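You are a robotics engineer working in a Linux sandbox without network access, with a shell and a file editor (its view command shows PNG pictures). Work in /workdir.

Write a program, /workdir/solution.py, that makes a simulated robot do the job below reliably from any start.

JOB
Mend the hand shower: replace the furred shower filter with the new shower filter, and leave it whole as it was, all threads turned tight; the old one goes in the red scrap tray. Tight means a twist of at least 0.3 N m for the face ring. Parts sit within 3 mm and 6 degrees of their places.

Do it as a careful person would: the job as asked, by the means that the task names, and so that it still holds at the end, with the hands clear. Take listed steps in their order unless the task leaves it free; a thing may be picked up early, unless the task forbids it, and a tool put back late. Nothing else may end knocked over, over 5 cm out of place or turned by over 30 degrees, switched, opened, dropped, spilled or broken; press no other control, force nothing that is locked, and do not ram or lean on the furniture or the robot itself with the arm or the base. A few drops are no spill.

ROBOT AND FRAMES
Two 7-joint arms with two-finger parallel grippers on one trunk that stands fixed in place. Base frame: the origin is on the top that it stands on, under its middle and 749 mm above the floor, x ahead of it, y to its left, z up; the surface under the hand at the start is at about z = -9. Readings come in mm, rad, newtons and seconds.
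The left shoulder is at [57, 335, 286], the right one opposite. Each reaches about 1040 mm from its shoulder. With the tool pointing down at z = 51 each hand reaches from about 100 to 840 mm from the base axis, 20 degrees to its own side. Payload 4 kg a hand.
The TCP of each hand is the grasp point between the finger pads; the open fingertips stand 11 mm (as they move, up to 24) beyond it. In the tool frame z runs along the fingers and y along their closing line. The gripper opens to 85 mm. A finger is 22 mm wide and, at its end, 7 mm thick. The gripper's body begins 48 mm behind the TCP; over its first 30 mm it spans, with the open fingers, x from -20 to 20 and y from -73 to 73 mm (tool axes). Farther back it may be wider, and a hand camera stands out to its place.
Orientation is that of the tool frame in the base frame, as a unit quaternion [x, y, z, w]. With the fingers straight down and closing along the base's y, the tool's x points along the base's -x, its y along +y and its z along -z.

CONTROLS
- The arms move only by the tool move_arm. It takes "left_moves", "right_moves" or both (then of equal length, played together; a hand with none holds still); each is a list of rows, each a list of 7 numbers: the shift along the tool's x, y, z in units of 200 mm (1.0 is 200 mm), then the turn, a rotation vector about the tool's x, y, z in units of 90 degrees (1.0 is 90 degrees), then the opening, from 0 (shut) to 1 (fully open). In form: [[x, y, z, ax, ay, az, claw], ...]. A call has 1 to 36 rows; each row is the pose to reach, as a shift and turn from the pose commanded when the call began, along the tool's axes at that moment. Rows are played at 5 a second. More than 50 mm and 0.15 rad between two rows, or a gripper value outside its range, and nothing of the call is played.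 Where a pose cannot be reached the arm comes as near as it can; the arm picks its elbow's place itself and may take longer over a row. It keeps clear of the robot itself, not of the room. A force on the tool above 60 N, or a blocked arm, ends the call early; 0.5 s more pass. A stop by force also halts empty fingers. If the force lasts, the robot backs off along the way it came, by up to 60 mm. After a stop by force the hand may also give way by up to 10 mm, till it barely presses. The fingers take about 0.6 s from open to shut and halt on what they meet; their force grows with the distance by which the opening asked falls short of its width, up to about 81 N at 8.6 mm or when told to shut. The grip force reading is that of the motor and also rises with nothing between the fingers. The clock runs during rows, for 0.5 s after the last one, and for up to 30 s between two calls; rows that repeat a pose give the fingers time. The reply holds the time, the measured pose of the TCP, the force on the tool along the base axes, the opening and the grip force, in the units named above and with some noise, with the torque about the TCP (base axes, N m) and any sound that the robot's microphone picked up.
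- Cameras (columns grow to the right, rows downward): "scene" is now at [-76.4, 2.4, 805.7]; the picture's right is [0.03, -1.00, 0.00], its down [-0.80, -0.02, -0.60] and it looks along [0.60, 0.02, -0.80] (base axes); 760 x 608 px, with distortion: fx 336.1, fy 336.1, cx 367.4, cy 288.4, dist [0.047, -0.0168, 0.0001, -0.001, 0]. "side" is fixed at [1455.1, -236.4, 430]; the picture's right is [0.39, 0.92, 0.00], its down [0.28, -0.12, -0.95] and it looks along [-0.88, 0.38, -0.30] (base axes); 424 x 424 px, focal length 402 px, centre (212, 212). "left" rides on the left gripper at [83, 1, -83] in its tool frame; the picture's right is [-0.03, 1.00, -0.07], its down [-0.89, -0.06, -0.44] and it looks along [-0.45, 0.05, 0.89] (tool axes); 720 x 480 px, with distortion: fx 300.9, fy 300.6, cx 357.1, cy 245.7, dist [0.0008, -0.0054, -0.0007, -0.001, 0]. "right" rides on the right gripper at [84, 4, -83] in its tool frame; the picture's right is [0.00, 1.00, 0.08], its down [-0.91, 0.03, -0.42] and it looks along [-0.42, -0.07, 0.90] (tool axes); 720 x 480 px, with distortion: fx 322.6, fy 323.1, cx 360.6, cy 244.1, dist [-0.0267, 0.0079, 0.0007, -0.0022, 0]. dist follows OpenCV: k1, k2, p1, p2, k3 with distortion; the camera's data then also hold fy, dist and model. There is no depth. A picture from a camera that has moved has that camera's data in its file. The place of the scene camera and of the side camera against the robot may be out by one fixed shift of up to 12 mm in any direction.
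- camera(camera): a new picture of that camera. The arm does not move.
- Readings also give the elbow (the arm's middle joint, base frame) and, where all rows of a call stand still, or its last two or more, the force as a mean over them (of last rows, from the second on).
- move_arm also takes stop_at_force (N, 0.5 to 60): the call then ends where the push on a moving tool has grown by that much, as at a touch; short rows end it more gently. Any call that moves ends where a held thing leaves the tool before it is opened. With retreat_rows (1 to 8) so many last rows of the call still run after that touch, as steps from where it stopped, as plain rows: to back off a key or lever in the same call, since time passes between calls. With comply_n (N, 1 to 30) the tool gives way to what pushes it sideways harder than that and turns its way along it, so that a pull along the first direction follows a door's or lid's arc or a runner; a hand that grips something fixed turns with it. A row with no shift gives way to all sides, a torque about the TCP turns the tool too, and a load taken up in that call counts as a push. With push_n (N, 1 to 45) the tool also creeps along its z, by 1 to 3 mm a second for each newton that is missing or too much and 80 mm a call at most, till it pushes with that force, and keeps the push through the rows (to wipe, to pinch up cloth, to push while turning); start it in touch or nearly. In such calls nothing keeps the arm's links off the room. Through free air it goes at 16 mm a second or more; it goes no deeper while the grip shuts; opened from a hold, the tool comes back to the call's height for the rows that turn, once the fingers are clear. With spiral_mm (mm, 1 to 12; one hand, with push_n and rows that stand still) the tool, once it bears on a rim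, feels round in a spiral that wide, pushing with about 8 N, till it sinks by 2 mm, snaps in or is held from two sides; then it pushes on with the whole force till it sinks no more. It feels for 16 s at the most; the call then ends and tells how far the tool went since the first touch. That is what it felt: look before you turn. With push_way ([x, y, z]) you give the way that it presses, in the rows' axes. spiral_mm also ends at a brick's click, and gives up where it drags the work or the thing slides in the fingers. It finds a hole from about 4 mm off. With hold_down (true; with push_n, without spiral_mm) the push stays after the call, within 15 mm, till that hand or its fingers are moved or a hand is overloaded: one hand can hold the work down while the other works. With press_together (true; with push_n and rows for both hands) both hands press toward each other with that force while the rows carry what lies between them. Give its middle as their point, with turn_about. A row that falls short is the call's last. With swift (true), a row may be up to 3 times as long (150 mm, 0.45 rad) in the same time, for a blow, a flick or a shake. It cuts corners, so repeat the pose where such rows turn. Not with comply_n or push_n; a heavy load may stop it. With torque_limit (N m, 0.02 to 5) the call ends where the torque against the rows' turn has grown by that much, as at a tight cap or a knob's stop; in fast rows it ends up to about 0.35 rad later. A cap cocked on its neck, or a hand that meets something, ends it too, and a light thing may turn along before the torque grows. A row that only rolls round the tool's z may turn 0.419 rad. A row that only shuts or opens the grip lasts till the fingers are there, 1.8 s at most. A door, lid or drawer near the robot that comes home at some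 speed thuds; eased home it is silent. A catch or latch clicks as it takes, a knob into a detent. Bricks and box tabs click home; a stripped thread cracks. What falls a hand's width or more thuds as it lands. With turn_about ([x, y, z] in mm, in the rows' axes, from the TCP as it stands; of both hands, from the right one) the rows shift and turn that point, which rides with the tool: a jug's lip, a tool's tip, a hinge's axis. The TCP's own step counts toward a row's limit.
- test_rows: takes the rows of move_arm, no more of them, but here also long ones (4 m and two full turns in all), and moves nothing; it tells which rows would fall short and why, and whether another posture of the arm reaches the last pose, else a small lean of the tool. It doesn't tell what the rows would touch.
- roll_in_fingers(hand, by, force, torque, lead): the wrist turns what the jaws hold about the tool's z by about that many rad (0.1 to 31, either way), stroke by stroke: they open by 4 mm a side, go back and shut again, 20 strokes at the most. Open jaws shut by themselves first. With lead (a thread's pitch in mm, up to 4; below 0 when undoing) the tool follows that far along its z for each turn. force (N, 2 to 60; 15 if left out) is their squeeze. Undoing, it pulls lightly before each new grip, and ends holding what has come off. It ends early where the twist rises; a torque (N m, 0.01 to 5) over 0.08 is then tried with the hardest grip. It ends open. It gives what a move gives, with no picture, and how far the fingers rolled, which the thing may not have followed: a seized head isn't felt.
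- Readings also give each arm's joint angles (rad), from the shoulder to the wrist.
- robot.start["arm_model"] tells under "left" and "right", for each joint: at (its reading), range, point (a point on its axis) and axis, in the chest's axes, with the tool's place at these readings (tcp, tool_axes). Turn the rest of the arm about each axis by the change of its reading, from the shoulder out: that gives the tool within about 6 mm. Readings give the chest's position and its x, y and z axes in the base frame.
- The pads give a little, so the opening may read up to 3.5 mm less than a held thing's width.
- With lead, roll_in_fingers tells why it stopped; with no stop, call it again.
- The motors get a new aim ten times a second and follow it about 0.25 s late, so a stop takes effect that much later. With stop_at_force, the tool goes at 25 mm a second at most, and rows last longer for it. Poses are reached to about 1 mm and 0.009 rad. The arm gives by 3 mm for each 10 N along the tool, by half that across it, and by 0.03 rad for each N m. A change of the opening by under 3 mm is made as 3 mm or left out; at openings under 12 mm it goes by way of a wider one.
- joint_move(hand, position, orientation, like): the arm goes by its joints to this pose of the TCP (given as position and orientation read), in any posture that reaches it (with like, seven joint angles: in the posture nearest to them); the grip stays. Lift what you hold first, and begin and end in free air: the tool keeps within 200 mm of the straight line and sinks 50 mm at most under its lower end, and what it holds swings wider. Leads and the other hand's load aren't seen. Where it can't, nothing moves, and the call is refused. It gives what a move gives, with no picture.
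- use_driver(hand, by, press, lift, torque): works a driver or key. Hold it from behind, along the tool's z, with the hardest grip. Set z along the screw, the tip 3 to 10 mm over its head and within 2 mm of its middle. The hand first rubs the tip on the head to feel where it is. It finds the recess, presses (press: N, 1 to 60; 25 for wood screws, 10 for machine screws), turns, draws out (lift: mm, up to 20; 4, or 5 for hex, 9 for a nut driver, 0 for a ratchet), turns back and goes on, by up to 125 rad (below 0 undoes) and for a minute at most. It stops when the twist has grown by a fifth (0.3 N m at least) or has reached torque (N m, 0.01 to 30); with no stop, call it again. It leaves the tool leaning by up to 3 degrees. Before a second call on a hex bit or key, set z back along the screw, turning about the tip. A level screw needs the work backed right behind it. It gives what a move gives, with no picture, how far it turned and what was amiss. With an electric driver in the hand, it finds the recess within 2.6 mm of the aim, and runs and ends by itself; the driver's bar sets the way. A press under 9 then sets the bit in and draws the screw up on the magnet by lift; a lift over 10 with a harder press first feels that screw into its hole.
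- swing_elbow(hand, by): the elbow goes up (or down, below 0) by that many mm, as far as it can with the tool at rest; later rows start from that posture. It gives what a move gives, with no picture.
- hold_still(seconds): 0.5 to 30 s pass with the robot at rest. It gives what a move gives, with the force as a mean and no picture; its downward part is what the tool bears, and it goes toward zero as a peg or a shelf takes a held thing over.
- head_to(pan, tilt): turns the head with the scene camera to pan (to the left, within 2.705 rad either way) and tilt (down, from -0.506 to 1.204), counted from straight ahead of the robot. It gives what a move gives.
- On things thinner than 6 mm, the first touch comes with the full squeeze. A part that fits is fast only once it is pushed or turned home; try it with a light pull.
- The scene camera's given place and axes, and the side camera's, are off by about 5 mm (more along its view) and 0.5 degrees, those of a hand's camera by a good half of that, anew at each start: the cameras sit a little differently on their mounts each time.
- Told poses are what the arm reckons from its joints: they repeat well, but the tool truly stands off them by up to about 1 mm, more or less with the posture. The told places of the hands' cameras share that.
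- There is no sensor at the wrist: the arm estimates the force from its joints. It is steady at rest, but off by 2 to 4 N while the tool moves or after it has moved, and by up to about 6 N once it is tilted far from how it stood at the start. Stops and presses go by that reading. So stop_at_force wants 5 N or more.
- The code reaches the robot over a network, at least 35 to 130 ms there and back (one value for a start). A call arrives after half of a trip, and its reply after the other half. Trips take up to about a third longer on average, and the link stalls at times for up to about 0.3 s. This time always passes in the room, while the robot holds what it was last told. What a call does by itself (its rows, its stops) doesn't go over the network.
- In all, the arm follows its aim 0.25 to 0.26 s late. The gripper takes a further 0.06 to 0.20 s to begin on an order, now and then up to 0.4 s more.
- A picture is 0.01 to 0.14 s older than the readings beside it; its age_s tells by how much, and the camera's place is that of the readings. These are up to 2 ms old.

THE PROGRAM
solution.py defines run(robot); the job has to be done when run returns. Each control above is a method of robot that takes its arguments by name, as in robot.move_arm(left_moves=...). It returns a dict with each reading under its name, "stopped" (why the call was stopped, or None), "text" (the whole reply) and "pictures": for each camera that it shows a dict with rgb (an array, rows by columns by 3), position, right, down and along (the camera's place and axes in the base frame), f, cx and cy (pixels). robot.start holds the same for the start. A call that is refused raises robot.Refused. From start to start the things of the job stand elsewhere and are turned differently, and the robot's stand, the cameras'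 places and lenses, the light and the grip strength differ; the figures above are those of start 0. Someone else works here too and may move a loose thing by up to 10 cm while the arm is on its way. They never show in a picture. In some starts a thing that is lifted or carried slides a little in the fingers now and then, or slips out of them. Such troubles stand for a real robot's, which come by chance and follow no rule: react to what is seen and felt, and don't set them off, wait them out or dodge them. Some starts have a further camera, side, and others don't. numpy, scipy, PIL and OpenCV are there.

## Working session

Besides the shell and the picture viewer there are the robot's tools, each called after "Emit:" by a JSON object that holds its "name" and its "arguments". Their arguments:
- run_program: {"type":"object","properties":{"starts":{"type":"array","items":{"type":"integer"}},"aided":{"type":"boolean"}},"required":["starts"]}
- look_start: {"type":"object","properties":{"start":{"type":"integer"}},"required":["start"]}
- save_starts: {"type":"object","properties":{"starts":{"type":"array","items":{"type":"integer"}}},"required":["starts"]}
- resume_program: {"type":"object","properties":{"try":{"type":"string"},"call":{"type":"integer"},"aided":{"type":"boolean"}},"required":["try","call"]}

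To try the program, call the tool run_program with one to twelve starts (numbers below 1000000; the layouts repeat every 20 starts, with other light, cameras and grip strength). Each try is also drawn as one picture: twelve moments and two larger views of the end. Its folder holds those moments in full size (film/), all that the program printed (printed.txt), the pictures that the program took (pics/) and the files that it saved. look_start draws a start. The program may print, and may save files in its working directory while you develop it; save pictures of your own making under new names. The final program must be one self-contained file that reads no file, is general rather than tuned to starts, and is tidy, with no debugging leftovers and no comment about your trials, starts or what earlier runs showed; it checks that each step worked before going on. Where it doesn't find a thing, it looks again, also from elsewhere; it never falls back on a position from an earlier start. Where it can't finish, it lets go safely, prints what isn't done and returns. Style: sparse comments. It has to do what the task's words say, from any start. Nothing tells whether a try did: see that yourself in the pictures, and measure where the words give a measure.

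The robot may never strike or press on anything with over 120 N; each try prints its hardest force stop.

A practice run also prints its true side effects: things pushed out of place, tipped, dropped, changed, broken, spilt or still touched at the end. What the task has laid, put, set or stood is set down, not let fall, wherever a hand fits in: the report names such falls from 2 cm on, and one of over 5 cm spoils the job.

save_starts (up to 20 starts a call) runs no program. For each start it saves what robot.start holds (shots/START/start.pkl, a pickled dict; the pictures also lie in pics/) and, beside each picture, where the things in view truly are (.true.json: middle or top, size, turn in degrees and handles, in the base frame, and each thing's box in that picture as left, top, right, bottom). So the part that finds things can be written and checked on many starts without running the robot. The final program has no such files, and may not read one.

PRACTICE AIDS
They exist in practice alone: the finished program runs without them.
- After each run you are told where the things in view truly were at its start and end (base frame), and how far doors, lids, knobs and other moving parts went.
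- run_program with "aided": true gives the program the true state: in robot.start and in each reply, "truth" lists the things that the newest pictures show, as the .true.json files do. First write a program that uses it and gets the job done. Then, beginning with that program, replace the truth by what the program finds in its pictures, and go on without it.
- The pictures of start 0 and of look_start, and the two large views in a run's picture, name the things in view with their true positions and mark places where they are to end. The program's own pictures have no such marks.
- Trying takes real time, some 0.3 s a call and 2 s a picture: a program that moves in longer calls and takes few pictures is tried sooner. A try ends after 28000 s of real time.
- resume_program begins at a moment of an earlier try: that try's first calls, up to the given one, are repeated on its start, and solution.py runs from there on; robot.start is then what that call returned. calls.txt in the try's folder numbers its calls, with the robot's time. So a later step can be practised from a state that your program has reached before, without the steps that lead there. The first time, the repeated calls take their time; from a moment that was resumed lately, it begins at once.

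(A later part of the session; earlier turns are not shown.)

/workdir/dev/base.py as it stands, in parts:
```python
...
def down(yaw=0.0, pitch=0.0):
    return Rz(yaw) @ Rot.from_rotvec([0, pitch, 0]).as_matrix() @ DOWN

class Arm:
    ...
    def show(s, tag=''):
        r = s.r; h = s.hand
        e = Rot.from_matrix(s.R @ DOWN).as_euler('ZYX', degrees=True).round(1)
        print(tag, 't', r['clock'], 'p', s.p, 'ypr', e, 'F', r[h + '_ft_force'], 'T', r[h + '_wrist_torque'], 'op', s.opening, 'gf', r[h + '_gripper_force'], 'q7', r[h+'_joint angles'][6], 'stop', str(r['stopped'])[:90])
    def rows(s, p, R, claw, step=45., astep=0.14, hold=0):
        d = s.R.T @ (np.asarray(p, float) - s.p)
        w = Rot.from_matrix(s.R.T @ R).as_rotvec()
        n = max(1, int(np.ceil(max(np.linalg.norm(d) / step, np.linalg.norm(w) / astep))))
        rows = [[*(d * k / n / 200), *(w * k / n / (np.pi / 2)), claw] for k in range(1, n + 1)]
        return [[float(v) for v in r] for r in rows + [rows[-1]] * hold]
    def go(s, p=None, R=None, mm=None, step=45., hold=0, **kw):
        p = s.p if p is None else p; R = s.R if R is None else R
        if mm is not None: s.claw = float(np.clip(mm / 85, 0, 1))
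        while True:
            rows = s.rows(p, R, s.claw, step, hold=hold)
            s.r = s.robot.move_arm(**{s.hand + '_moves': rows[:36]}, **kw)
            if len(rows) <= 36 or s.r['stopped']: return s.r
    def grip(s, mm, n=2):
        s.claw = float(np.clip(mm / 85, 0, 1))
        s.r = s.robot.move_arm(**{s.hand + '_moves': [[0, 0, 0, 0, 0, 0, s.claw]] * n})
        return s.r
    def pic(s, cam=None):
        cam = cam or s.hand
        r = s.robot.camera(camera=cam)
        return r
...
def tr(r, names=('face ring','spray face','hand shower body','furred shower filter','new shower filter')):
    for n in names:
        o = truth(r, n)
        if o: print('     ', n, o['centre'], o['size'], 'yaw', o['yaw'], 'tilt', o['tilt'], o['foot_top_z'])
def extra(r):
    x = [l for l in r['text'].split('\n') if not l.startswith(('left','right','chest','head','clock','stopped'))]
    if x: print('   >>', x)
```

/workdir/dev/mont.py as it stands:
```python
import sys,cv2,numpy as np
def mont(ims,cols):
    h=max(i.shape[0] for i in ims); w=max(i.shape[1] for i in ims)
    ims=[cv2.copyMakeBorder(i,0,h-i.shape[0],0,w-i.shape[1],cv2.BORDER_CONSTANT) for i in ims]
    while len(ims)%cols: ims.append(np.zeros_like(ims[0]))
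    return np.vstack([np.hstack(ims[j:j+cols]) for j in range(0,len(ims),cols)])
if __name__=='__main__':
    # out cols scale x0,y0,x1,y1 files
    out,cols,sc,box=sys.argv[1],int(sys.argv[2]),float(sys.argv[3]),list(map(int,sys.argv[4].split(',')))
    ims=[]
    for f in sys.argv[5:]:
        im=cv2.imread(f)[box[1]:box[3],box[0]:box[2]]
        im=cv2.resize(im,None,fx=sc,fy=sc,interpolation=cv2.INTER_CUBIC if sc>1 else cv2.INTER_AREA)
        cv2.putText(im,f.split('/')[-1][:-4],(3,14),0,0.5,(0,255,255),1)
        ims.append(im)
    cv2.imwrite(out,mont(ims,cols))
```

View /workdir/v/a.png

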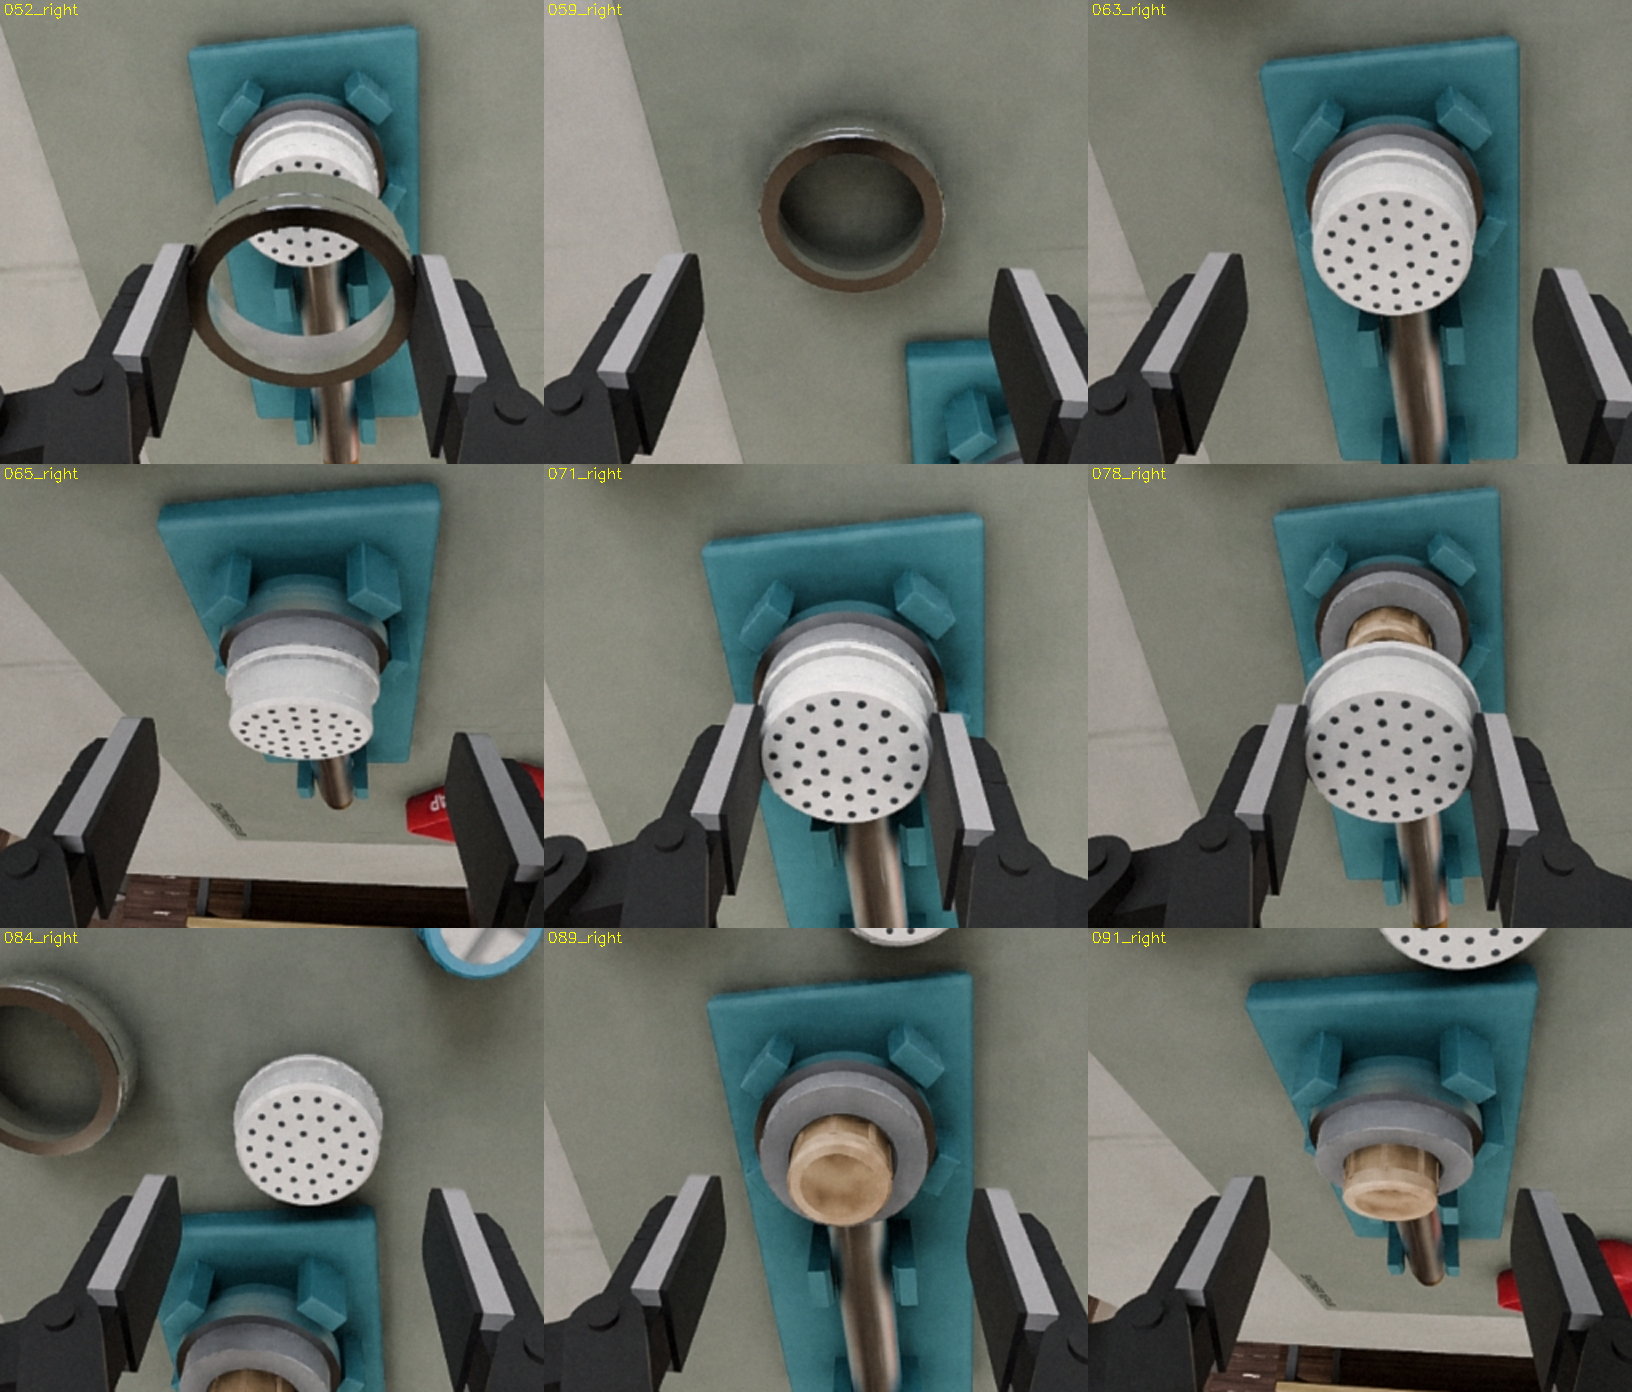

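```bash
cd /workdir; tail -2 runs/004_start0/calls.txt; cat > dev/e4.py <<'EOF'
def run(robot):
    a = Arm(robot, 'right'); a.claw = 45/85
    c = np.array([515, 7.3, 0])
    F=('furred shower filter',); N=('new shower filter',)
    a.go(c+[0,0,67.5], down(), step=10); a.go(c+[0,0,67.5], down()); a.grip(24,3); a.show('old grip'); a.pic()
    for k in range(4):
        a.go(a.p+[0,0,2], step=1, hold=2); a.show('lift')
    a.go(c+[0,0,120]); tr(a.pic(),F)
    t = np.array([736,142,0.])
    d = t[:2]-[57,-335]; d/=np.linalg.norm(d)
    for lean in (0.2,0.3,0.4,0.5):
        R = Rot.from_rotvec(lean*np.array([d[1],-d[0],0])).as_matrix()@down()
        p = t+[0,0,45]
        print(lean, R[:,2], robot.test_rows(right_moves=a.rows(p,R,a.claw)))
    R = Rot.from_rotvec(0.4*np.array([d[1],-d[0],0])).as_matrix()@down()
    a.go(t+[0,0,80]-26*R[:,2],R); a.show('over tray'); a.pic()
    a.go(t+[0,0,5]-26*R[:,2],R, step=4, stop_at_force=6); a.show('in tray'); a.grip(36); a.go(a.p-60*R[:,2]); tr(a.pic(),F)
    a.go(c+[0,0,120], down(), mm=50); a.go(c+[0,0,70], down()); a.pic(); a.go(c+[60,0,90], down()); a.pic()
    n = np.array([373,60,0.])
    a.go(n+[0,0,100], down()); a.go(n+[0,0,34], down(), step=10); a.go(n+[0,0,34], down()); a.grip(24,3); a.show('new grip')
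    a.go(n+[0,0,100], down()); tr(a.pic(),N)
    a.go(c+[0,0,100], down()); a.go(c+[0,0,82], down()); a.go(c+[0,0,82], down()); a.show('pre');  tr(a.pic(),N)
    a.go(c+[0,0,60], down(), step=2, stop_at_force=6); a.show('ins'); tr(a.pic(),N)
EOF
cat dev/base.py dev/e4.py > solution.py
```

```text
75 169.5 s camera
76 171.0 s move_arm
```

Emit:
{"name": "resume_program", "arguments": {"try": "004_start0", "call": 76, "aided": true}}

```text
start 0: the program ran to its end; ended at 213 s after 37 calls; force stops 0; side effects: wj shower body was pushed out of place; wj shower filter is still touched; picture: runs/005_start0/film.png
truly, at the start (base frame, mm): new shower filter middle [373.0, 60.0, 9.0], turned 153.0 degrees; spray face middle [515.0, 8.0, 49.0], turned 7.0 degrees; face ring middle [515.0, 8.0, 41.0], turned 7.0 degrees; red scrap tray top [736.0, 142.0, 3.0], turned -30.0 degrees; bin liner roll middle [448.0, 354.0, 76.0], turned 131.0 degrees; hand shower body middle [586.0, 17.0, 25.0], turned 7.0 degrees; shower repair board middle [538.0, 48.0, 12.0], turned 7.0 degrees; shampoo dispenser bottle middle [234.0, -332.0, 56.0], turned -19.0 degrees; red scrap tray middle [736.0, 142.0, 10.0], turned -30.0 degrees; hand shower leaflet middle [814.0, 365.0, 124.0], turned 9.0 degrees
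truly, at the end (base frame, mm): new shower filter middle [515.0, 7.0, 34.0], turned 152.0 degrees; spray face middle [439.0, 20.0, 7.0], turned 8.0 degrees; face ring middle [419.0, -59.0, 6.0], turned 7.0 degrees; furred shower filter middle [736.0, 144.0, 37.0], turned 3.0 degrees; red scrap tray top [736.0, 142.0, 3.0], turned -30.0 degrees; shower repair board middle [538.0, 48.0, 12.0], turned 7.0 degrees; bin liner roll middle [448.0, 354.0, 76.0], turned 131.0 degrees; red scrap tray middle [736.0, 142.0, 10.0], turned -30.0 degrees; hand shower body middle [809.0, 150.0, 38.0], turned 3.0 degrees; hand shower leaflet middle [814.0, 365.0, 124.0], turned 9.0 degrees; shampoo dispenser bottle middle [234.0, -332.0, 56.0], turned -19.0 degrees
'centre': [439.0, 20.0, 7.0], 'size': [47.0, 46.0, 16.0], 'yaw': 8.0, 'tilt': 0, 'foot_top_z': [-2.0, 15.0]}, {'name': 'face ring', 'centre': [419.0, -59.0, 6.0], 'size': [54.0, 54.0, 16.0], 'yaw': 7.0, 'tilt': 0, 'foot_top_z': [-2.0, 14.0]}, {'name': 'furred shower filter', 'centre': [515.0, 8.0, 95.0], 'size': [27.0, 27.0, 20.0], 'yaw': 8.0, 'tilt': 0, 'foot_top_z': [84.0, 105.0]}, {'name': 'red scrap tray', 'top': [736.0, 142.0, 3.0], 'size': [98.0, 78.0], 'yaw': -30.0}, {'name': 'hand shower body', 'centre': [586.0, 17.0, 78.0], 'size': [197.0, 54.0, 32.0], 'yaw': 7.0, 'tilt': 0, 'foot_top_z': [61.0, 94.0]}, {'name': 'shower repair board', 'centre': [538.0, 48.0, 12.0], 'size': [743.0, 307.0, 43.0], 'yaw': 7.0, 'tilt': 0, 'foot_top_z': [-9.0, 34.0]}, {'name': 'bin liner roll', 'centre': [448.0, 354.0, 76.0], 'size': [50.0, 50.0, 170.0], 'yaw': 131.0, 'tilt': 0, 'foot_top_z': [-9.0, 161.0]}, {'name': 'red scrap tray', 'centre': [736.0, 142.0, 10.0], 'size': [104.0, 84.0, 24.0], 'yaw': -30.0, 'tilt': 0, 'foot_top_z': [-2.0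, 22.0]}, {'name': 'hand shower leaflet', 'centre': [814.0, 365.0, 124.0], 'size': [420.0, 193.0, 265.0], 'yaw': 9.0, 'tilt': 0, 'foot_top_z': [-9.0, 256.0]}, {'name': 'shampoo dispenser bottle', 'centre': [234.0, -332.0, 56.0], 'size': [49.0, 49.0, 130.0], 'yaw': -19.0, 'tilt': 0, 'foot_top_z': [-9.0, 121.0]}], 'pictures': {}}
over tray t 187.7 p [727.6 135.7 104.1] ypr [ -2.2 -18.6  13.6] F [-1.6, -2.2, 0.0] T [0.4, -0.11, 0.05] op 27.2 gf 19.4 q7 2.332 stop None
in tray t 191.1 p [728.4 135.7  61.2] ypr [ -2.4 -18.6  13.7] F [-0.1, -2.8, 2.5] T [0.21, 0.15, 0.18] op 27.2 gf 19.3 q7 2.309 stop stopped in row 13 (right hand): the force on the tool changed by as much as was asked; the
      furred shower filter [736.0, 144.0, 37.0] [27.0, 27.0, 20.0] yaw 3.0 tilt 15 [23.0, 52.0]
new grip t 203.9 p [373.2  59.7  34.4] ypr [0.5 0.1 0. ] F [-0.3, 0.0, 1.6] T [0.12, -0.07, 0.08] op 27.6 gf 18.1 q7 1.792 stop None
      new shower filter [373.0, 60.0, 75.0] [27.0, 27.0, 20.0] yaw 152.0 tilt 0 [64.0, 85.0]
pre t 209.7 p [515.    7.4  83. ] ypr [-0.  -0.3  0.3] F [1.1, -1.5, 0.7] T [0.41, 0.02, 0.04] op 27.6 gf 18.0 q7 2.124 stop None
      new shower filter [515.0, 7.0, 57.0] [27.0, 27.0, 20.0] yaw 152.0 tilt 1 [47.0, 68.0]
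ins t 212.8 p [515.    7.1  59.5] ypr [-0.   0.2 -0.3] F [-0.6, 0.9, 2.2] T [-0.1, -0.02, 0.0] op 27.6 gf 18.1 q7 2.115 stop None
      new shower filter [515.0, 7.0, 34.0] [27.0, 27.0, 20.0] yaw 152.0 tilt 0 [23.0, 44.0]
```

```bash
cd /workdir; cut -c1-420 runs/005_start0/printed.txt | head -12
```

```text
old grip t 178.0 p [515.2   7.2  67.5] ypr [0.2 0.1 0.1] F [0.6, 0.8, 2.8] T [0.07, -0.04, 0.1] op 27.2 gf 18.8 q7 2.135 stop None
lift t 179.7 p [515.   7.  69.] ypr [0.2 0.1 0.1] F [0.8, 1.0, 2.0] T [-0.02, 0.04, 0.07] op 27.2 gf 19.3 q7 2.136 stop None
lift t 181.3 p [514.9   6.9  71.7] ypr [0.2 0.1 0.1] F [1.2, 0.6, 0.4] T [0.02, 0.15, 0.01] op 27.2 gf 18.9 q7 2.138 stop None
lift t 182.8 p [515.1   7.8  73.2] ypr [0.1 0.1 0. ] F [1.2, -0.3, 0.1] T [0.12, 0.12, -0.07] op 27.2 gf 18.8 q7 2.136 stop None
lift t 184.4 p [514.5   7.7  75.3] ypr [0.1 0.1 0.1] F [1.8, 0.2, 0.0] T [0.25, 0.32, -0.03] op 27.2 gf 19.0 q7 2.138 stop None
      furred shower filter [515.0, 7.0, 95.0] [27.0, 27.0, 20.0] yaw 8.0 tilt 0 [85.0, 105.0]
0.2 [ 0.16256482  0.11420238 -0.98006658] {'stopped': None, 'text': 'right hand would fall short: row 6 (row 6: joint 4 at its end (1 is at the shoulder); short by 42.0 mm and 0.035 rad; no clear posture reaches the last pose from here; it does with the tool turned by [0.367, -0.367, 0.017] rad about the base axes)', 'right hand would fall short': 'row 6 (row 6: joint 4 at its end (1 is at the shoulder); short by 42.
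0.3 [ 0.24181482  0.1698758  -0.95533649] {'stopped': None, 'text': 'every row is in reach', 'every row is in reach': '', 'truth': [{'name': 'new shower filter', 'centre': [373.0, 60.0, 9.0], 'size': [27.0, 27.0, 20.0], 'yaw': 153.0, 'tilt': 0, 'foot_top_z': [-2.0, 19.0]}, {'name': 'spray face', 'centre': [439.0, 20.0, 7.0], 'size': [47.0, 46.0, 16.0], 'yaw': 8.0, 'tilt': 0, 'foot_top_z': [-2.0, 15.0]}, {'name': 'fac
0.4 [ 0.31864868  0.22385187 -0.92106099] {'stopped': None, 'text': 'every row is in reach', 'every row is in reach': '', 'truth': [{'name': 'new shower filter', 'centre': [373.0, 60.0, 9.0], 'size': [27.0, 27.0, 20.0], 'yaw': 153.0, 'tilt': 0, 'foot_top_z': [-2.0, 19.0]}, {'name': 'spray face', 'centre': [439.0, 20.0, 7.0], 'size': [47.0, 46.0, 16.0], 'yaw': 8.0, 'tilt': 0, 'foot_top_z': [-2.0, 15.0]}, {'name': 'fac
0.5 [ 0.39229872  0.27559129 -0.87758256] {'stopped': None, 'text': 'every row is in reach', 'every row is in reach': '', 'truth': [{'name': 'new shower filter', 'centre': [373.0, 60.0, 9.0], 'size': [27.0, 27.0, 20.0], 'yaw': 153.0, 'tilt': 0, 'foot_top_z': [-2.0, 19.0]}, {'name': 'spray face', 'centre': [439.0, 20.0, 7.0], 'size': [47.0, 46.0, 16.0], 'yaw': 8.0, 'tilt': 0, 'foot_top_z': [-2.0, 15.0]}, {'name': 'fac
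over tray t 187.7 p [727.6 135.7 104.1] ypr [ -2.2 -18.6  13.6] F [-1.6, -2.2, 0.0] T [0.4, -0.11, 0.05] op 27.2 gf 19.4 q7 2.332 stop None
in tray t 191.1 p [728.4 135.7  61.2] ypr [ -2.4 -18.6  13.7] F [-0.1, -2.8, 2.5] T [0.21, 0.15, 0.18] op 27.2 gf 19.3 q7 2.309 stop stopped in row 13 (right hand): the force on the tool changed by as much as was asked; the
```

View /workdir/runs/005_start0/film.png

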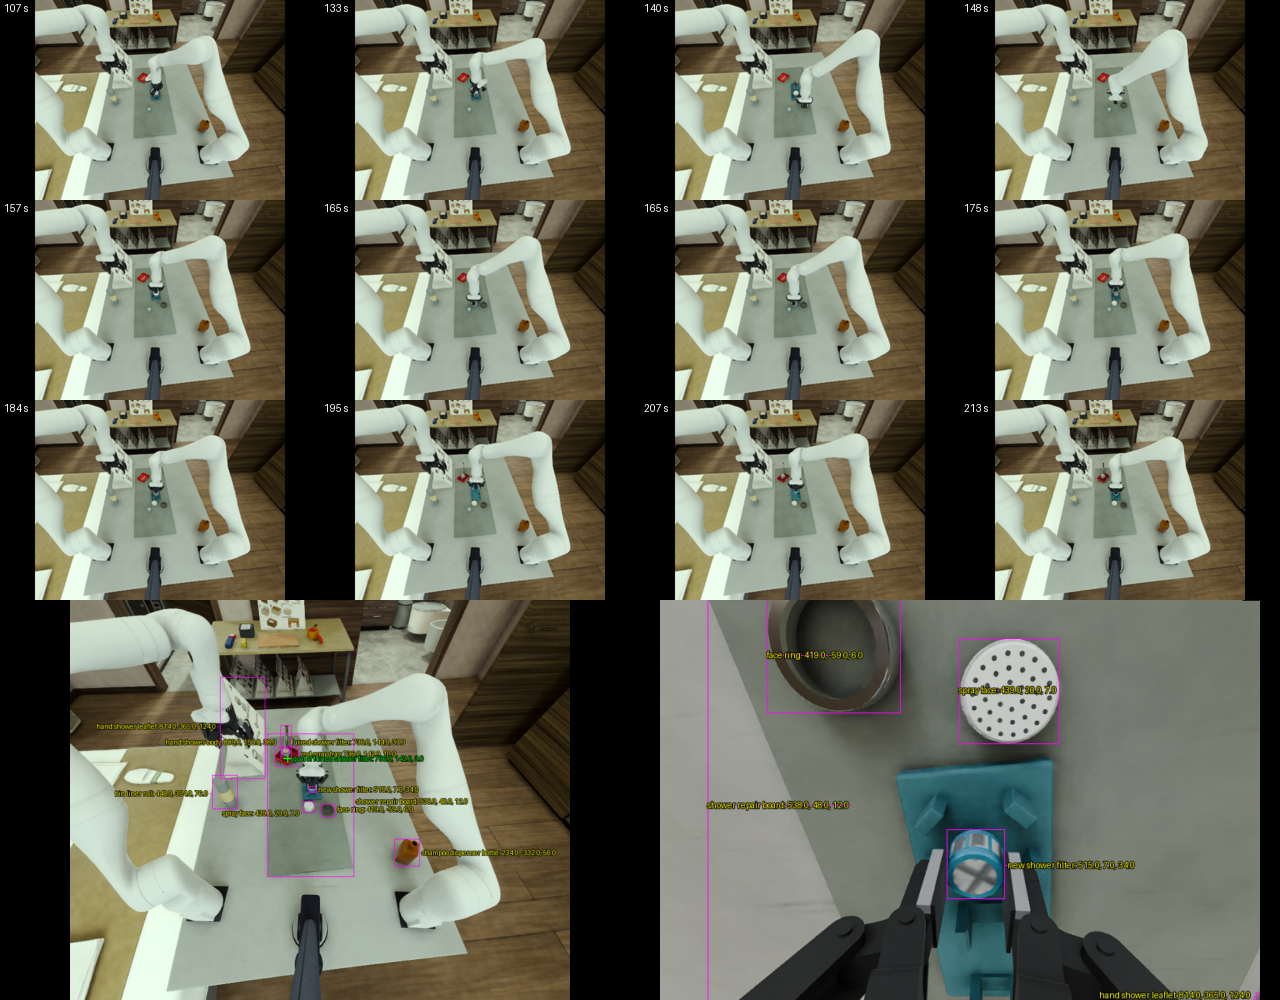

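```bash
cd /workdir; ls runs/005_start0/pics/*.png; cat > dev/cam.py <<'EOF'
import numpy as np, cv2, json
def load(f):
    p=json.load(open(f[:-4]+'.json')); p={k:(np.array(v) if isinstance(v,list) else v) for k,v in p.items()}
    p['rgb']=cv2.imread(f)[:,:,::-1].copy(); return p
def project(p,X):
    d=np.asarray(X,float)-p['position']; z=d@p['along']; x=d@p['right']/z; y=d@p['down']/z
    k1,k2,p1,p2,k3=p.get('dist',np.zeros(5)); r=x*x+y*y; g=1+r*(k1+r*(k2+r*k3))
    return np.stack([p['cx']+p['f']*(x*g+2*p1*x*y+p2*(r+2*x*x)),p['cy']+p.get('fy',p['f'])*(y*g+p1*(r+2*y*y)+2*p2*x*y)],-1)
def plane(p,o,eu,ev,ur,vr,res):
    u=np.arange(*ur,res); v=np.arange(*vr,res); U,V=np.meshgrid(u,v[::-1])
    m=project(p,np.array(o)+U[...,None]*np.array(eu)+V[...,None]*np.array(ev)).astype(np.float32)
    im=cv2.remap(p['rgb'],m[...,0],m[...,1],cv2.INTER_CUBIC)[:,:,::-1].copy()
    for a in range(-300,300,10):
        if ur[0]<a<ur[1]:
            x=int((a-ur[0])/res); cv2.line(im,(x,0),(x,8),(0,255,255)); cv2.putText(im,str(a),(x-8,20),0,0.33,(0,255,255))
            for b in range(-300,300,10):
                if vr[0]<b<vr[1]: cv2.circle(im,(x,int((v[-1]-b)/res)),1,(0,255,255),-1)
        if vr[0]<a<vr[1]:
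            y=int((v[-1]-a)/res); cv2.line(im,(0,y),(8,y),(0,255,255)); cv2.putText(im,str(a),(10,y+3),0,0.33,(0,255,255))
    return im
EOF
python3 -c "
import sys,glob; sys.path.insert(0,'dev')
from cam import *; from mont import mont
a=np.radians(7.3); eu=[np.cos(a),np.sin(a),0]; ev=[-np.sin(a),np.cos(a),0]
f=sorted(glob.glob('runs/005_start0/pics/*.png'))
ims=[plane(load(f[5]),[515,7.5,9],eu,ev,(-60,190),(-45,45),0.2),
plane(load('runs/002_start0/pics/007_right.png'),[515,7.5,25],eu,ev,(-60,190),(-45,45),0.2),
plane(load('runs/002_start0/pics/012_right.png'),[515,7.5,0],eu,[0,0,1],(-60,190),(-20,70),0.2)]
cv2.imwrite('v/a.png',mont(ims,1))
"
```

```text
runs/005_start0/pics/099_right.png
runs/005_start0/pics/106_right.png
runs/005_start0/pics/112_right.png
runs/005_start0/pics/116_right.png
runs/005_start0/pics/120_right.png
runs/005_start0/pics/122_right.png
runs/005_start0/pics/128_right.png
runs/005_start0/pics/133_right.png
runs/005_start0/pics/135_right.png
```

View /workdir/v/a.png

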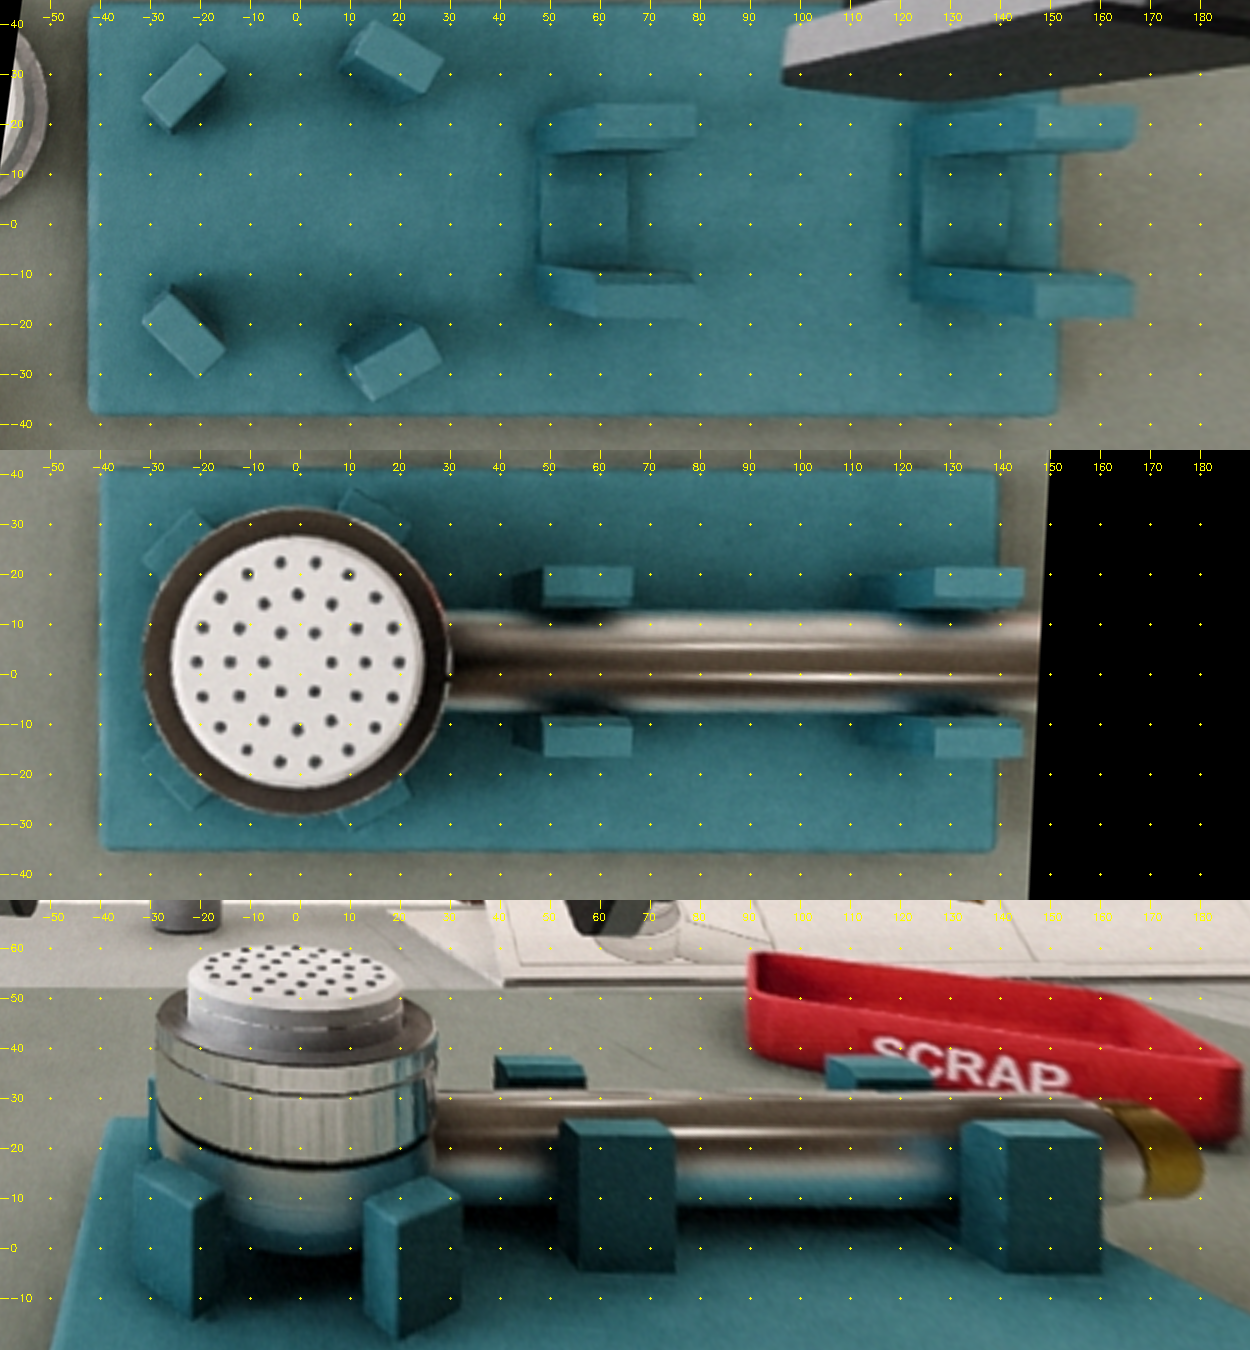

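```bash
cd /workdir; cat > dev/e5.py <<'EOF'
def run(robot):
    a = Arm(robot, 'right'); a.claw = 45/85
    b = Arm(robot, 'left')
    c = np.array([515, 7.3, 0]); y=np.radians(7.6); u=np.array([np.cos(y),np.sin(y),0]); v=np.cross([0,0,1],u)
    F=('furred shower filter','hand shower body'); N=('new shower filter','hand shower body')
    a.go([450,-120,150], down())
    g = c+90*u+[0,0,22]
    R = Rot.from_rotvec(-0.4*u).as_matrix()@down(y-np.pi)
    b.go([540,120,320], down(-0.3)); b.go([560,110,300], down(-1.7)); b.show('b')
    b.go(g-230*R[:,2], R, mm=32); b.show('b'); b.go(g-60*R[:,2], R); b.go(g-20.5*R[:,2], R, step=8, stop_at_force=10); b.go(g-20.5*R[:,2], R); b.show('b at'); b.pic()
    b.grip(14,3); b.show('b grip'); tr(b.pic(),F); print(b.r['left_elbow'], b.r['left_joint angles'])
    a.r=b.r
    print(robot.test_rows(right_moves=a.rows(c+[0,0,100],down(y),a.claw))['text'])
    a.go(c+[0,0,100], down(y)); a.show('a')
    a.go(c+[0,0,67.5], down(y), step=10); a.go(c+[0,0,67.5], down(y)); a.grip(22,3); a.show('old grip'); a.pic(); a.pic('side'); a.pic('scene')
    for k in range(10):
        a.r=robot.move_arm(right_moves=[[0,0,-1/200,0,0,0,a.claw]]*4); a.show('lift'); extra(a.r); print('      L', a.r['left_ft_force'], a.r['left_position'])
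    tr(a.pic(),F)
EOF
cat dev/base.py dev/e5.py > solution.py
```

```text
(no output)
```

Emit:
{"name": "resume_program", "arguments": {"try": "004_start0", "call": 76, "aided": true}}

```text
start 0: the program ran to its end; ended at 208 s after 29 calls; force stops 0; side effects: wj shower furred is still touched; picture: runs/006_start0/film.png
truly, at the start (base frame, mm): new shower filter middle [373.0, 60.0, 9.0], turned 153.0 degrees; spray face middle [515.0, 8.0, 49.0], turned 7.0 degrees; face ring middle [515.0, 8.0, 41.0], turned 7.0 degrees; red scrap tray top [736.0, 142.0, 3.0], turned -30.0 degrees; bin liner roll middle [448.0, 354.0, 76.0], turned 131.0 degrees; hand shower body middle [586.0, 17.0, 25.0], turned 7.0 degrees; shower repair board middle [538.0, 48.0, 12.0], turned 7.0 degrees; shampoo dispenser bottle middle [234.0, -332.0, 56.0], turned -19.0 degrees; red scrap tray middle [736.0, 142.0, 10.0], turned -30.0 degrees; hand shower leaflet middle [814.0, 365.0, 124.0], turned 9.0 degrees
truly, at the end (base frame, mm): new shower filter middle [373.0, 60.0, 9.0], turned 153.0 degrees; spray face middle [439.0, 20.0, 7.0], turned 8.0 degrees; face ring middle [419.0, -59.0, 6.0], turned 7.0 degrees; furred shower filter middle [515.0, 8.0, 52.0], turned 8.0 degrees; red scrap tray top [736.0, 142.0, 3.0], turned -30.0 degrees; hand shower body middle [585.0, 17.0, 35.0], turned 7.0 degrees; shower repair board middle [538.0, 48.0, 12.0], turned 7.0 degrees; red scrap tray middle [736.0, 142.0, 10.0], turned -30.0 degrees; bin liner roll middle [448.0, 354.0, 76.0], turned 131.0 degrees; hand shower leaflet middle [814.0, 365.0, 124.0], turned 9.0 degrees; shampoo dispenser bottle middle [234.0, -332.0, 56.0], turned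 -19.0 degrees
, 7.0, 42.0] [27.0, 27.0, 20.0] yaw 8.0 tilt 0 [32.0, 52.0]
      hand shower body [586.0, 17.0, 25.0] [197.0, 54.0, 32.0] yaw 8.0 tilt 0 [10.0, 41.0]
[444.1, 371.9, 454.1] [-0.072, 1.173, -1.948, 1.141, 1.351, 2.04, 3.06]
every row is in reach
a t 188.9 p [515.5   6.1 101.2] ypr [ 7.6  0.1 -0.2] F [-0.7, -0.4, -0.2] T [0.26, -0.05, 0.02] op 44.8 gf 0.1 q7 2.26 stop None
old grip t 193.4 p [515.    7.4  66.8] ypr [ 7.6  0.4 -0.2] F [0.1, -0.8, 2.7] T [0.31, -0.07, -0.07] op 27.6 gf 35.1 q7 2.239 stop None
lift t 195.2 p [514.4   7.9  67.8] ypr [ 7.5  0.5 -0.3] F [0.1, -1.4, 2.2] T [0.37, 0.02, -0.03] op 27.6 gf 35.1 q7 2.238 stop None
      L [-0.2, -0.9, 1.3] [547.3, 110.6, 298.4]
lift t 196.5 p [514.5   7.8  68.8] ypr [ 7.6  0.4 -0.3] F [-0.2, -1.1, 0.8] T [0.3, 0.03, 0.02] op 27.6 gf 35.0 q7 2.239 stop None
      L [-0.3, -0.9, 1.2] [547.3, 110.6, 298.4]
lift t 197.9 p [514.9   7.6  69.8] ypr [ 7.6  0.4 -0.3] F [-0.1, -0.6, 1.3] T [0.16, -0.05, -0.03] op 27.6 gf 34.9 q7 2.241 stop None
      L [-0.2, -0.8, 1.2] [547.3, 110.6, 298.4]
lift t 199.3 p [515.    7.9  70.6] ypr [ 7.6  0.4 -0.3] F [0.0, -0.5, 1.3] T [0.1, -0.02, -0.05] op 27.6 gf 34.8 q7 2.243 stop None
      L [-0.3, -0.9, 1.3] [547.3, 110.6, 298.4]
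lift t 200.7 p [514.7   7.8  71.6] ypr [ 7.6  0.4 -0.3] F [0.0, -0.3, 1.0] T [0.03, 0.07, 0.02] op 27.6 gf 34.9 q7 2.243 stop None
      L [-0.2, -0.9, 1.3] [547.3, 110.6, 298.4]
lift t 202.1 p [514.6   7.8  73. ] ypr [ 7.6  0.4 -0.3] F [-0.2, -0.3, 1.1] T [0.04, -0.04, 0.03] op 27.6 gf 34.4 q7 2.243 stop None
      L [-0.2, -0.9, 1.1] [547.3, 110.6, 298.4]
lift t 203.5 p [514.4   7.6  73.8] ypr [ 7.6  0.4 -0.3] F [0.0, -0.5, 1.3] T [0.08, -0.04, 0.03] op 27.6 gf 34.8 q7 2.243 stop None
      L [-0.3, -0.9, 1.2] [547.3, 110.6, 298.4]
lift t 204.8 p [514.6   7.8  74.5] ypr [ 7.6  0.4 -0.3] F [-0.1, -0.7, 1.2] T [0.11, -0.08, 0.04] op 27.6 gf 35.3 q7 2.243 stop None
      L [-0.2, -0.8, 1.3] [547.3, 110.6, 298.4]
lift t 206.2 p [514.9   7.8  75.5] ypr [ 7.6  0.4 -0.3] F [-0.2, -0.9, 1.0] T [0.15, -0.15, 0.02] op 27.6 gf 34.8 q7 2.244 stop None
      L [-0.2, -0.8, 1.1] [547.3, 110.6, 298.4]
lift t 207.6 p [514.9   7.8  76.8] ypr [ 7.6  0.4 -0.3] F [-0.6, -0.7, 1.2] T [0.14, -0.13, -0.02] op 27.6 gf 35.1 q7 2.246 stop None
      L [-0.3, -0.8, 1.2] [547.3, 110.6, 298.4]
      furred shower filter [515.0, 8.0, 52.0] [27.0, 27.0, 20.0] yaw 8.0 tilt 0 [42.0, 62.0]
      hand shower body [585.0, 17.0, 35.0] [197.0, 54.0, 32.0] yaw 7.0 tilt 1 [18.0, 51.0]
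```

```bash
cd /workdir; d=$(ls -d runs/* | tail -1); cut -c1-220 $d/printed.txt | head -14; python3 dev/mont.py v/a.png 3 0.9 0,0,760,608 $d/pics/*.png
```

```text
b t 181.3 p [550.1 113.4 308.7] ypr [-61.   -0.1  -0.2] F [-0.9, -0.8, 1.2] T [0.13, -0.07, -0.01] op 85.3 gf 0.0 q7 3.063 stop None
b t 182.8 p [549.4 113.5 307.4] ypr [-61.5  -0.4   0.2] F [-0.3, -1.0, 1.8] T [0.17, 0.02, -0.07] op 32.3 gf 0.1 q7 3.061 stop None
b at t 185.1 p [547.2 110.4 298.4] ypr [-63.9  -1.3   0.9] F [-0.2, -0.7, 1.6] T [0.14, -0.05, -0.17] op 32.3 gf 0.2 q7 3.06 stop None
b grip t 186.6 p [547.3 110.5 298.4] ypr [-63.9  -1.3   0.9] F [-0.2, -0.7, 1.5] T [0.13, -0.06, -0.15] op 14.4 gf 0.0 q7 3.06 stop None
      furred shower filter [515.0, 7.0, 42.0] [27.0, 27.0, 20.0] yaw 8.0 tilt 0 [32.0, 52.0]
      hand shower body [586.0, 17.0, 25.0] [197.0, 54.0, 32.0] yaw 8.0 tilt 0 [10.0, 41.0]
[444.1, 371.9, 454.1] [-0.072, 1.173, -1.948, 1.141, 1.351, 2.04, 3.06]
every row is in reach
a t 188.9 p [515.5   6.1 101.2] ypr [ 7.6  0.1 -0.2] F [-0.7, -0.4, -0.2] T [0.26, -0.05, 0.02] op 44.8 gf 0.1 q7 2.26 stop None
old grip t 193.4 p [515.    7.4  66.8] ypr [ 7.6  0.4 -0.2] F [0.1, -0.8, 2.7] T [0.31, -0.07, -0.07] op 27.6 gf 35.1 q7 2.239 stop None
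lift t 195.2 p [514.4   7.9  67.8] ypr [ 7.5  0.5 -0.3] F [0.1, -1.4, 2.2] T [0.37, 0.02, -0.03] op 27.6 gf 35.1 q7 2.238 stop None
      L [-0.2, -0.9, 1.3] [547.3, 110.6, 298.4]
lift t 196.5 p [514.5   7.8  68.8] ypr [ 7.6  0.4 -0.3] F [-0.2, -1.1, 0.8] T [0.3, 0.03, 0.02] op 27.6 gf 35.0 q7 2.239 stop None
      L [-0.3, -0.9, 1.2] [547.3, 110.6, 298.4]
```

View /workdir/v/a.png

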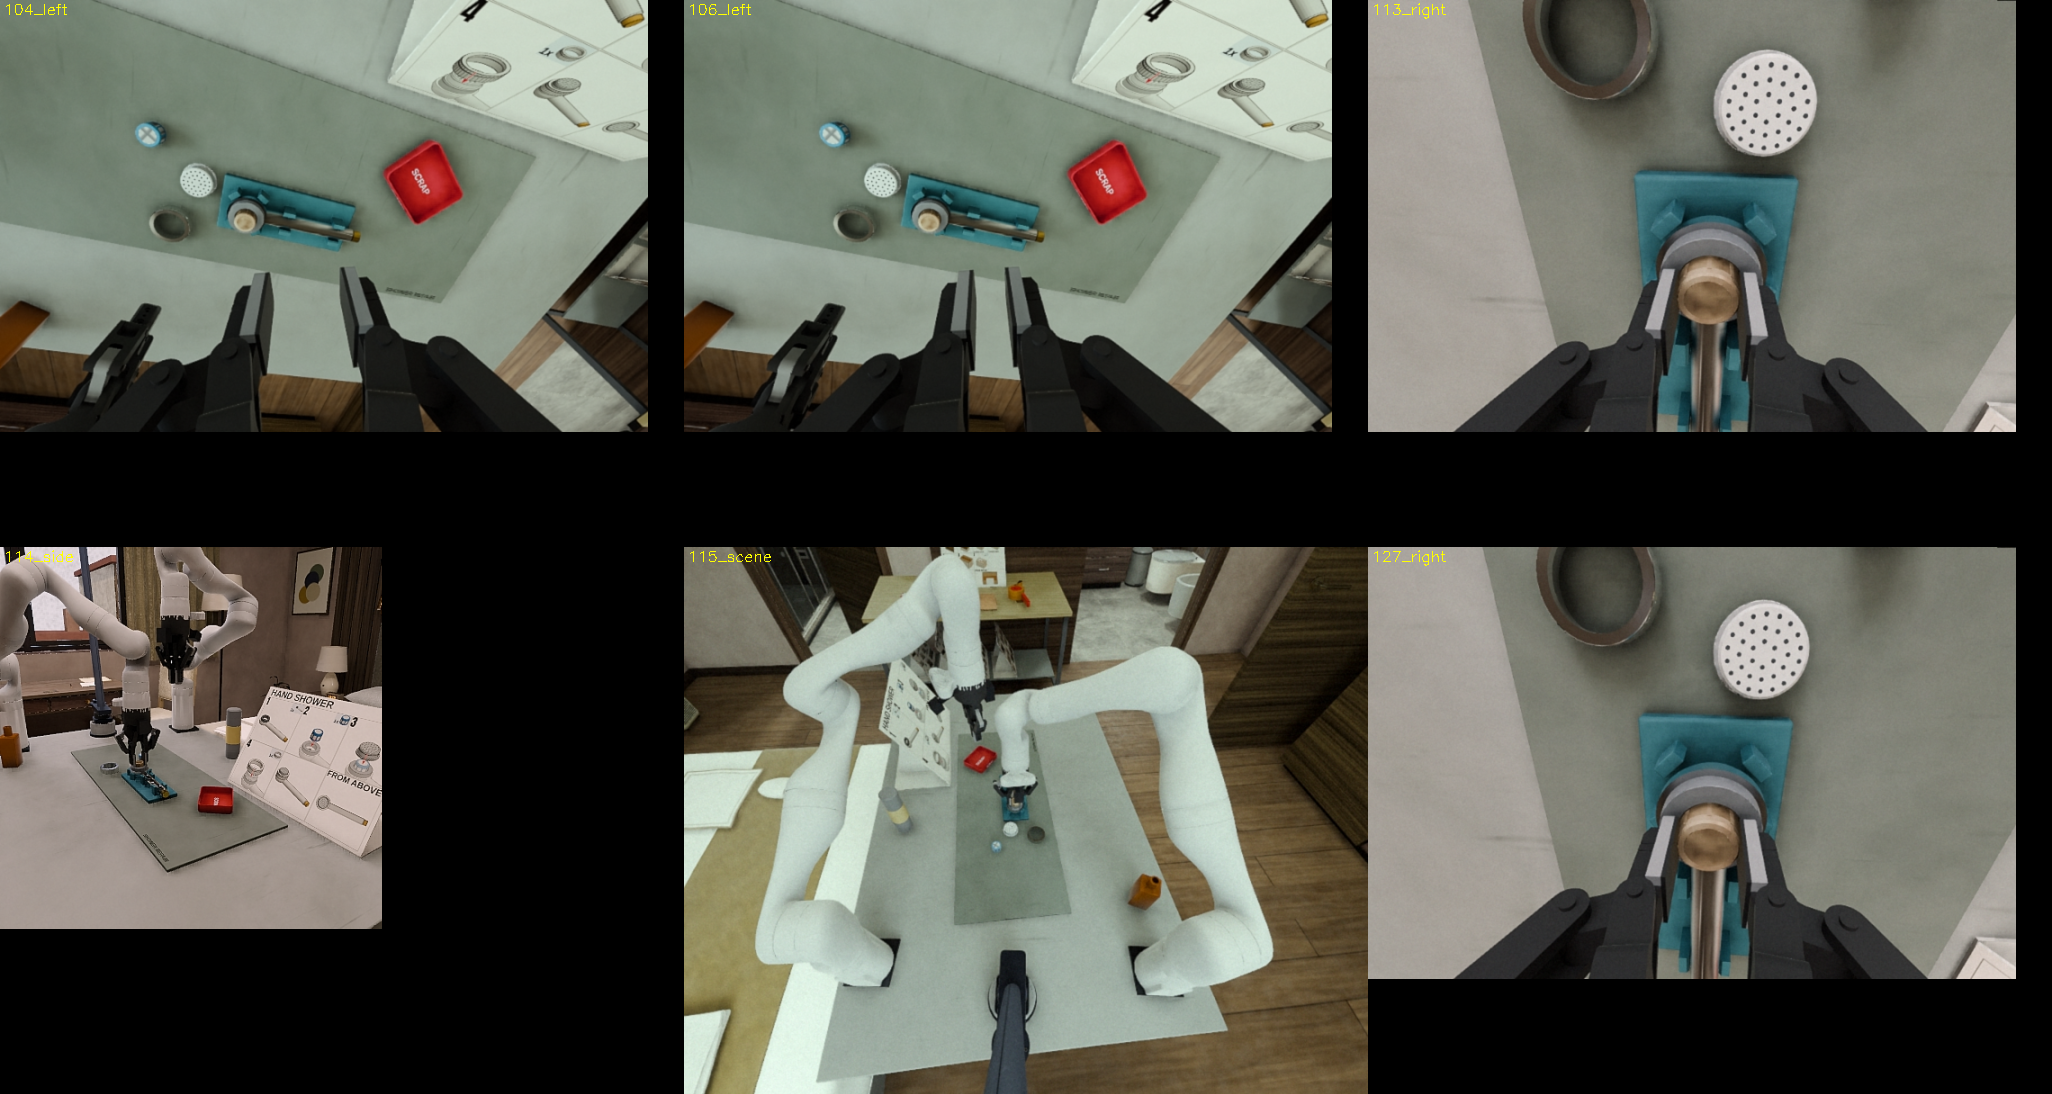

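```bash
cd /workdir; sed -i 's/down(-0.3)); b.go(\[560,110,300\], down(-1.7))/down(0.6)); b.go([560,110,300], down(2.2))/' dev/e5.py; sed -i "s/a.show('old grip'); a.pic(); /a.show('old grip'); /; s/b.show('b at'); b.pic()/b.show('b at')/" dev/e5.py; cat dev/base.py dev/e5.py > solution.py
```

```text
(no output)
```

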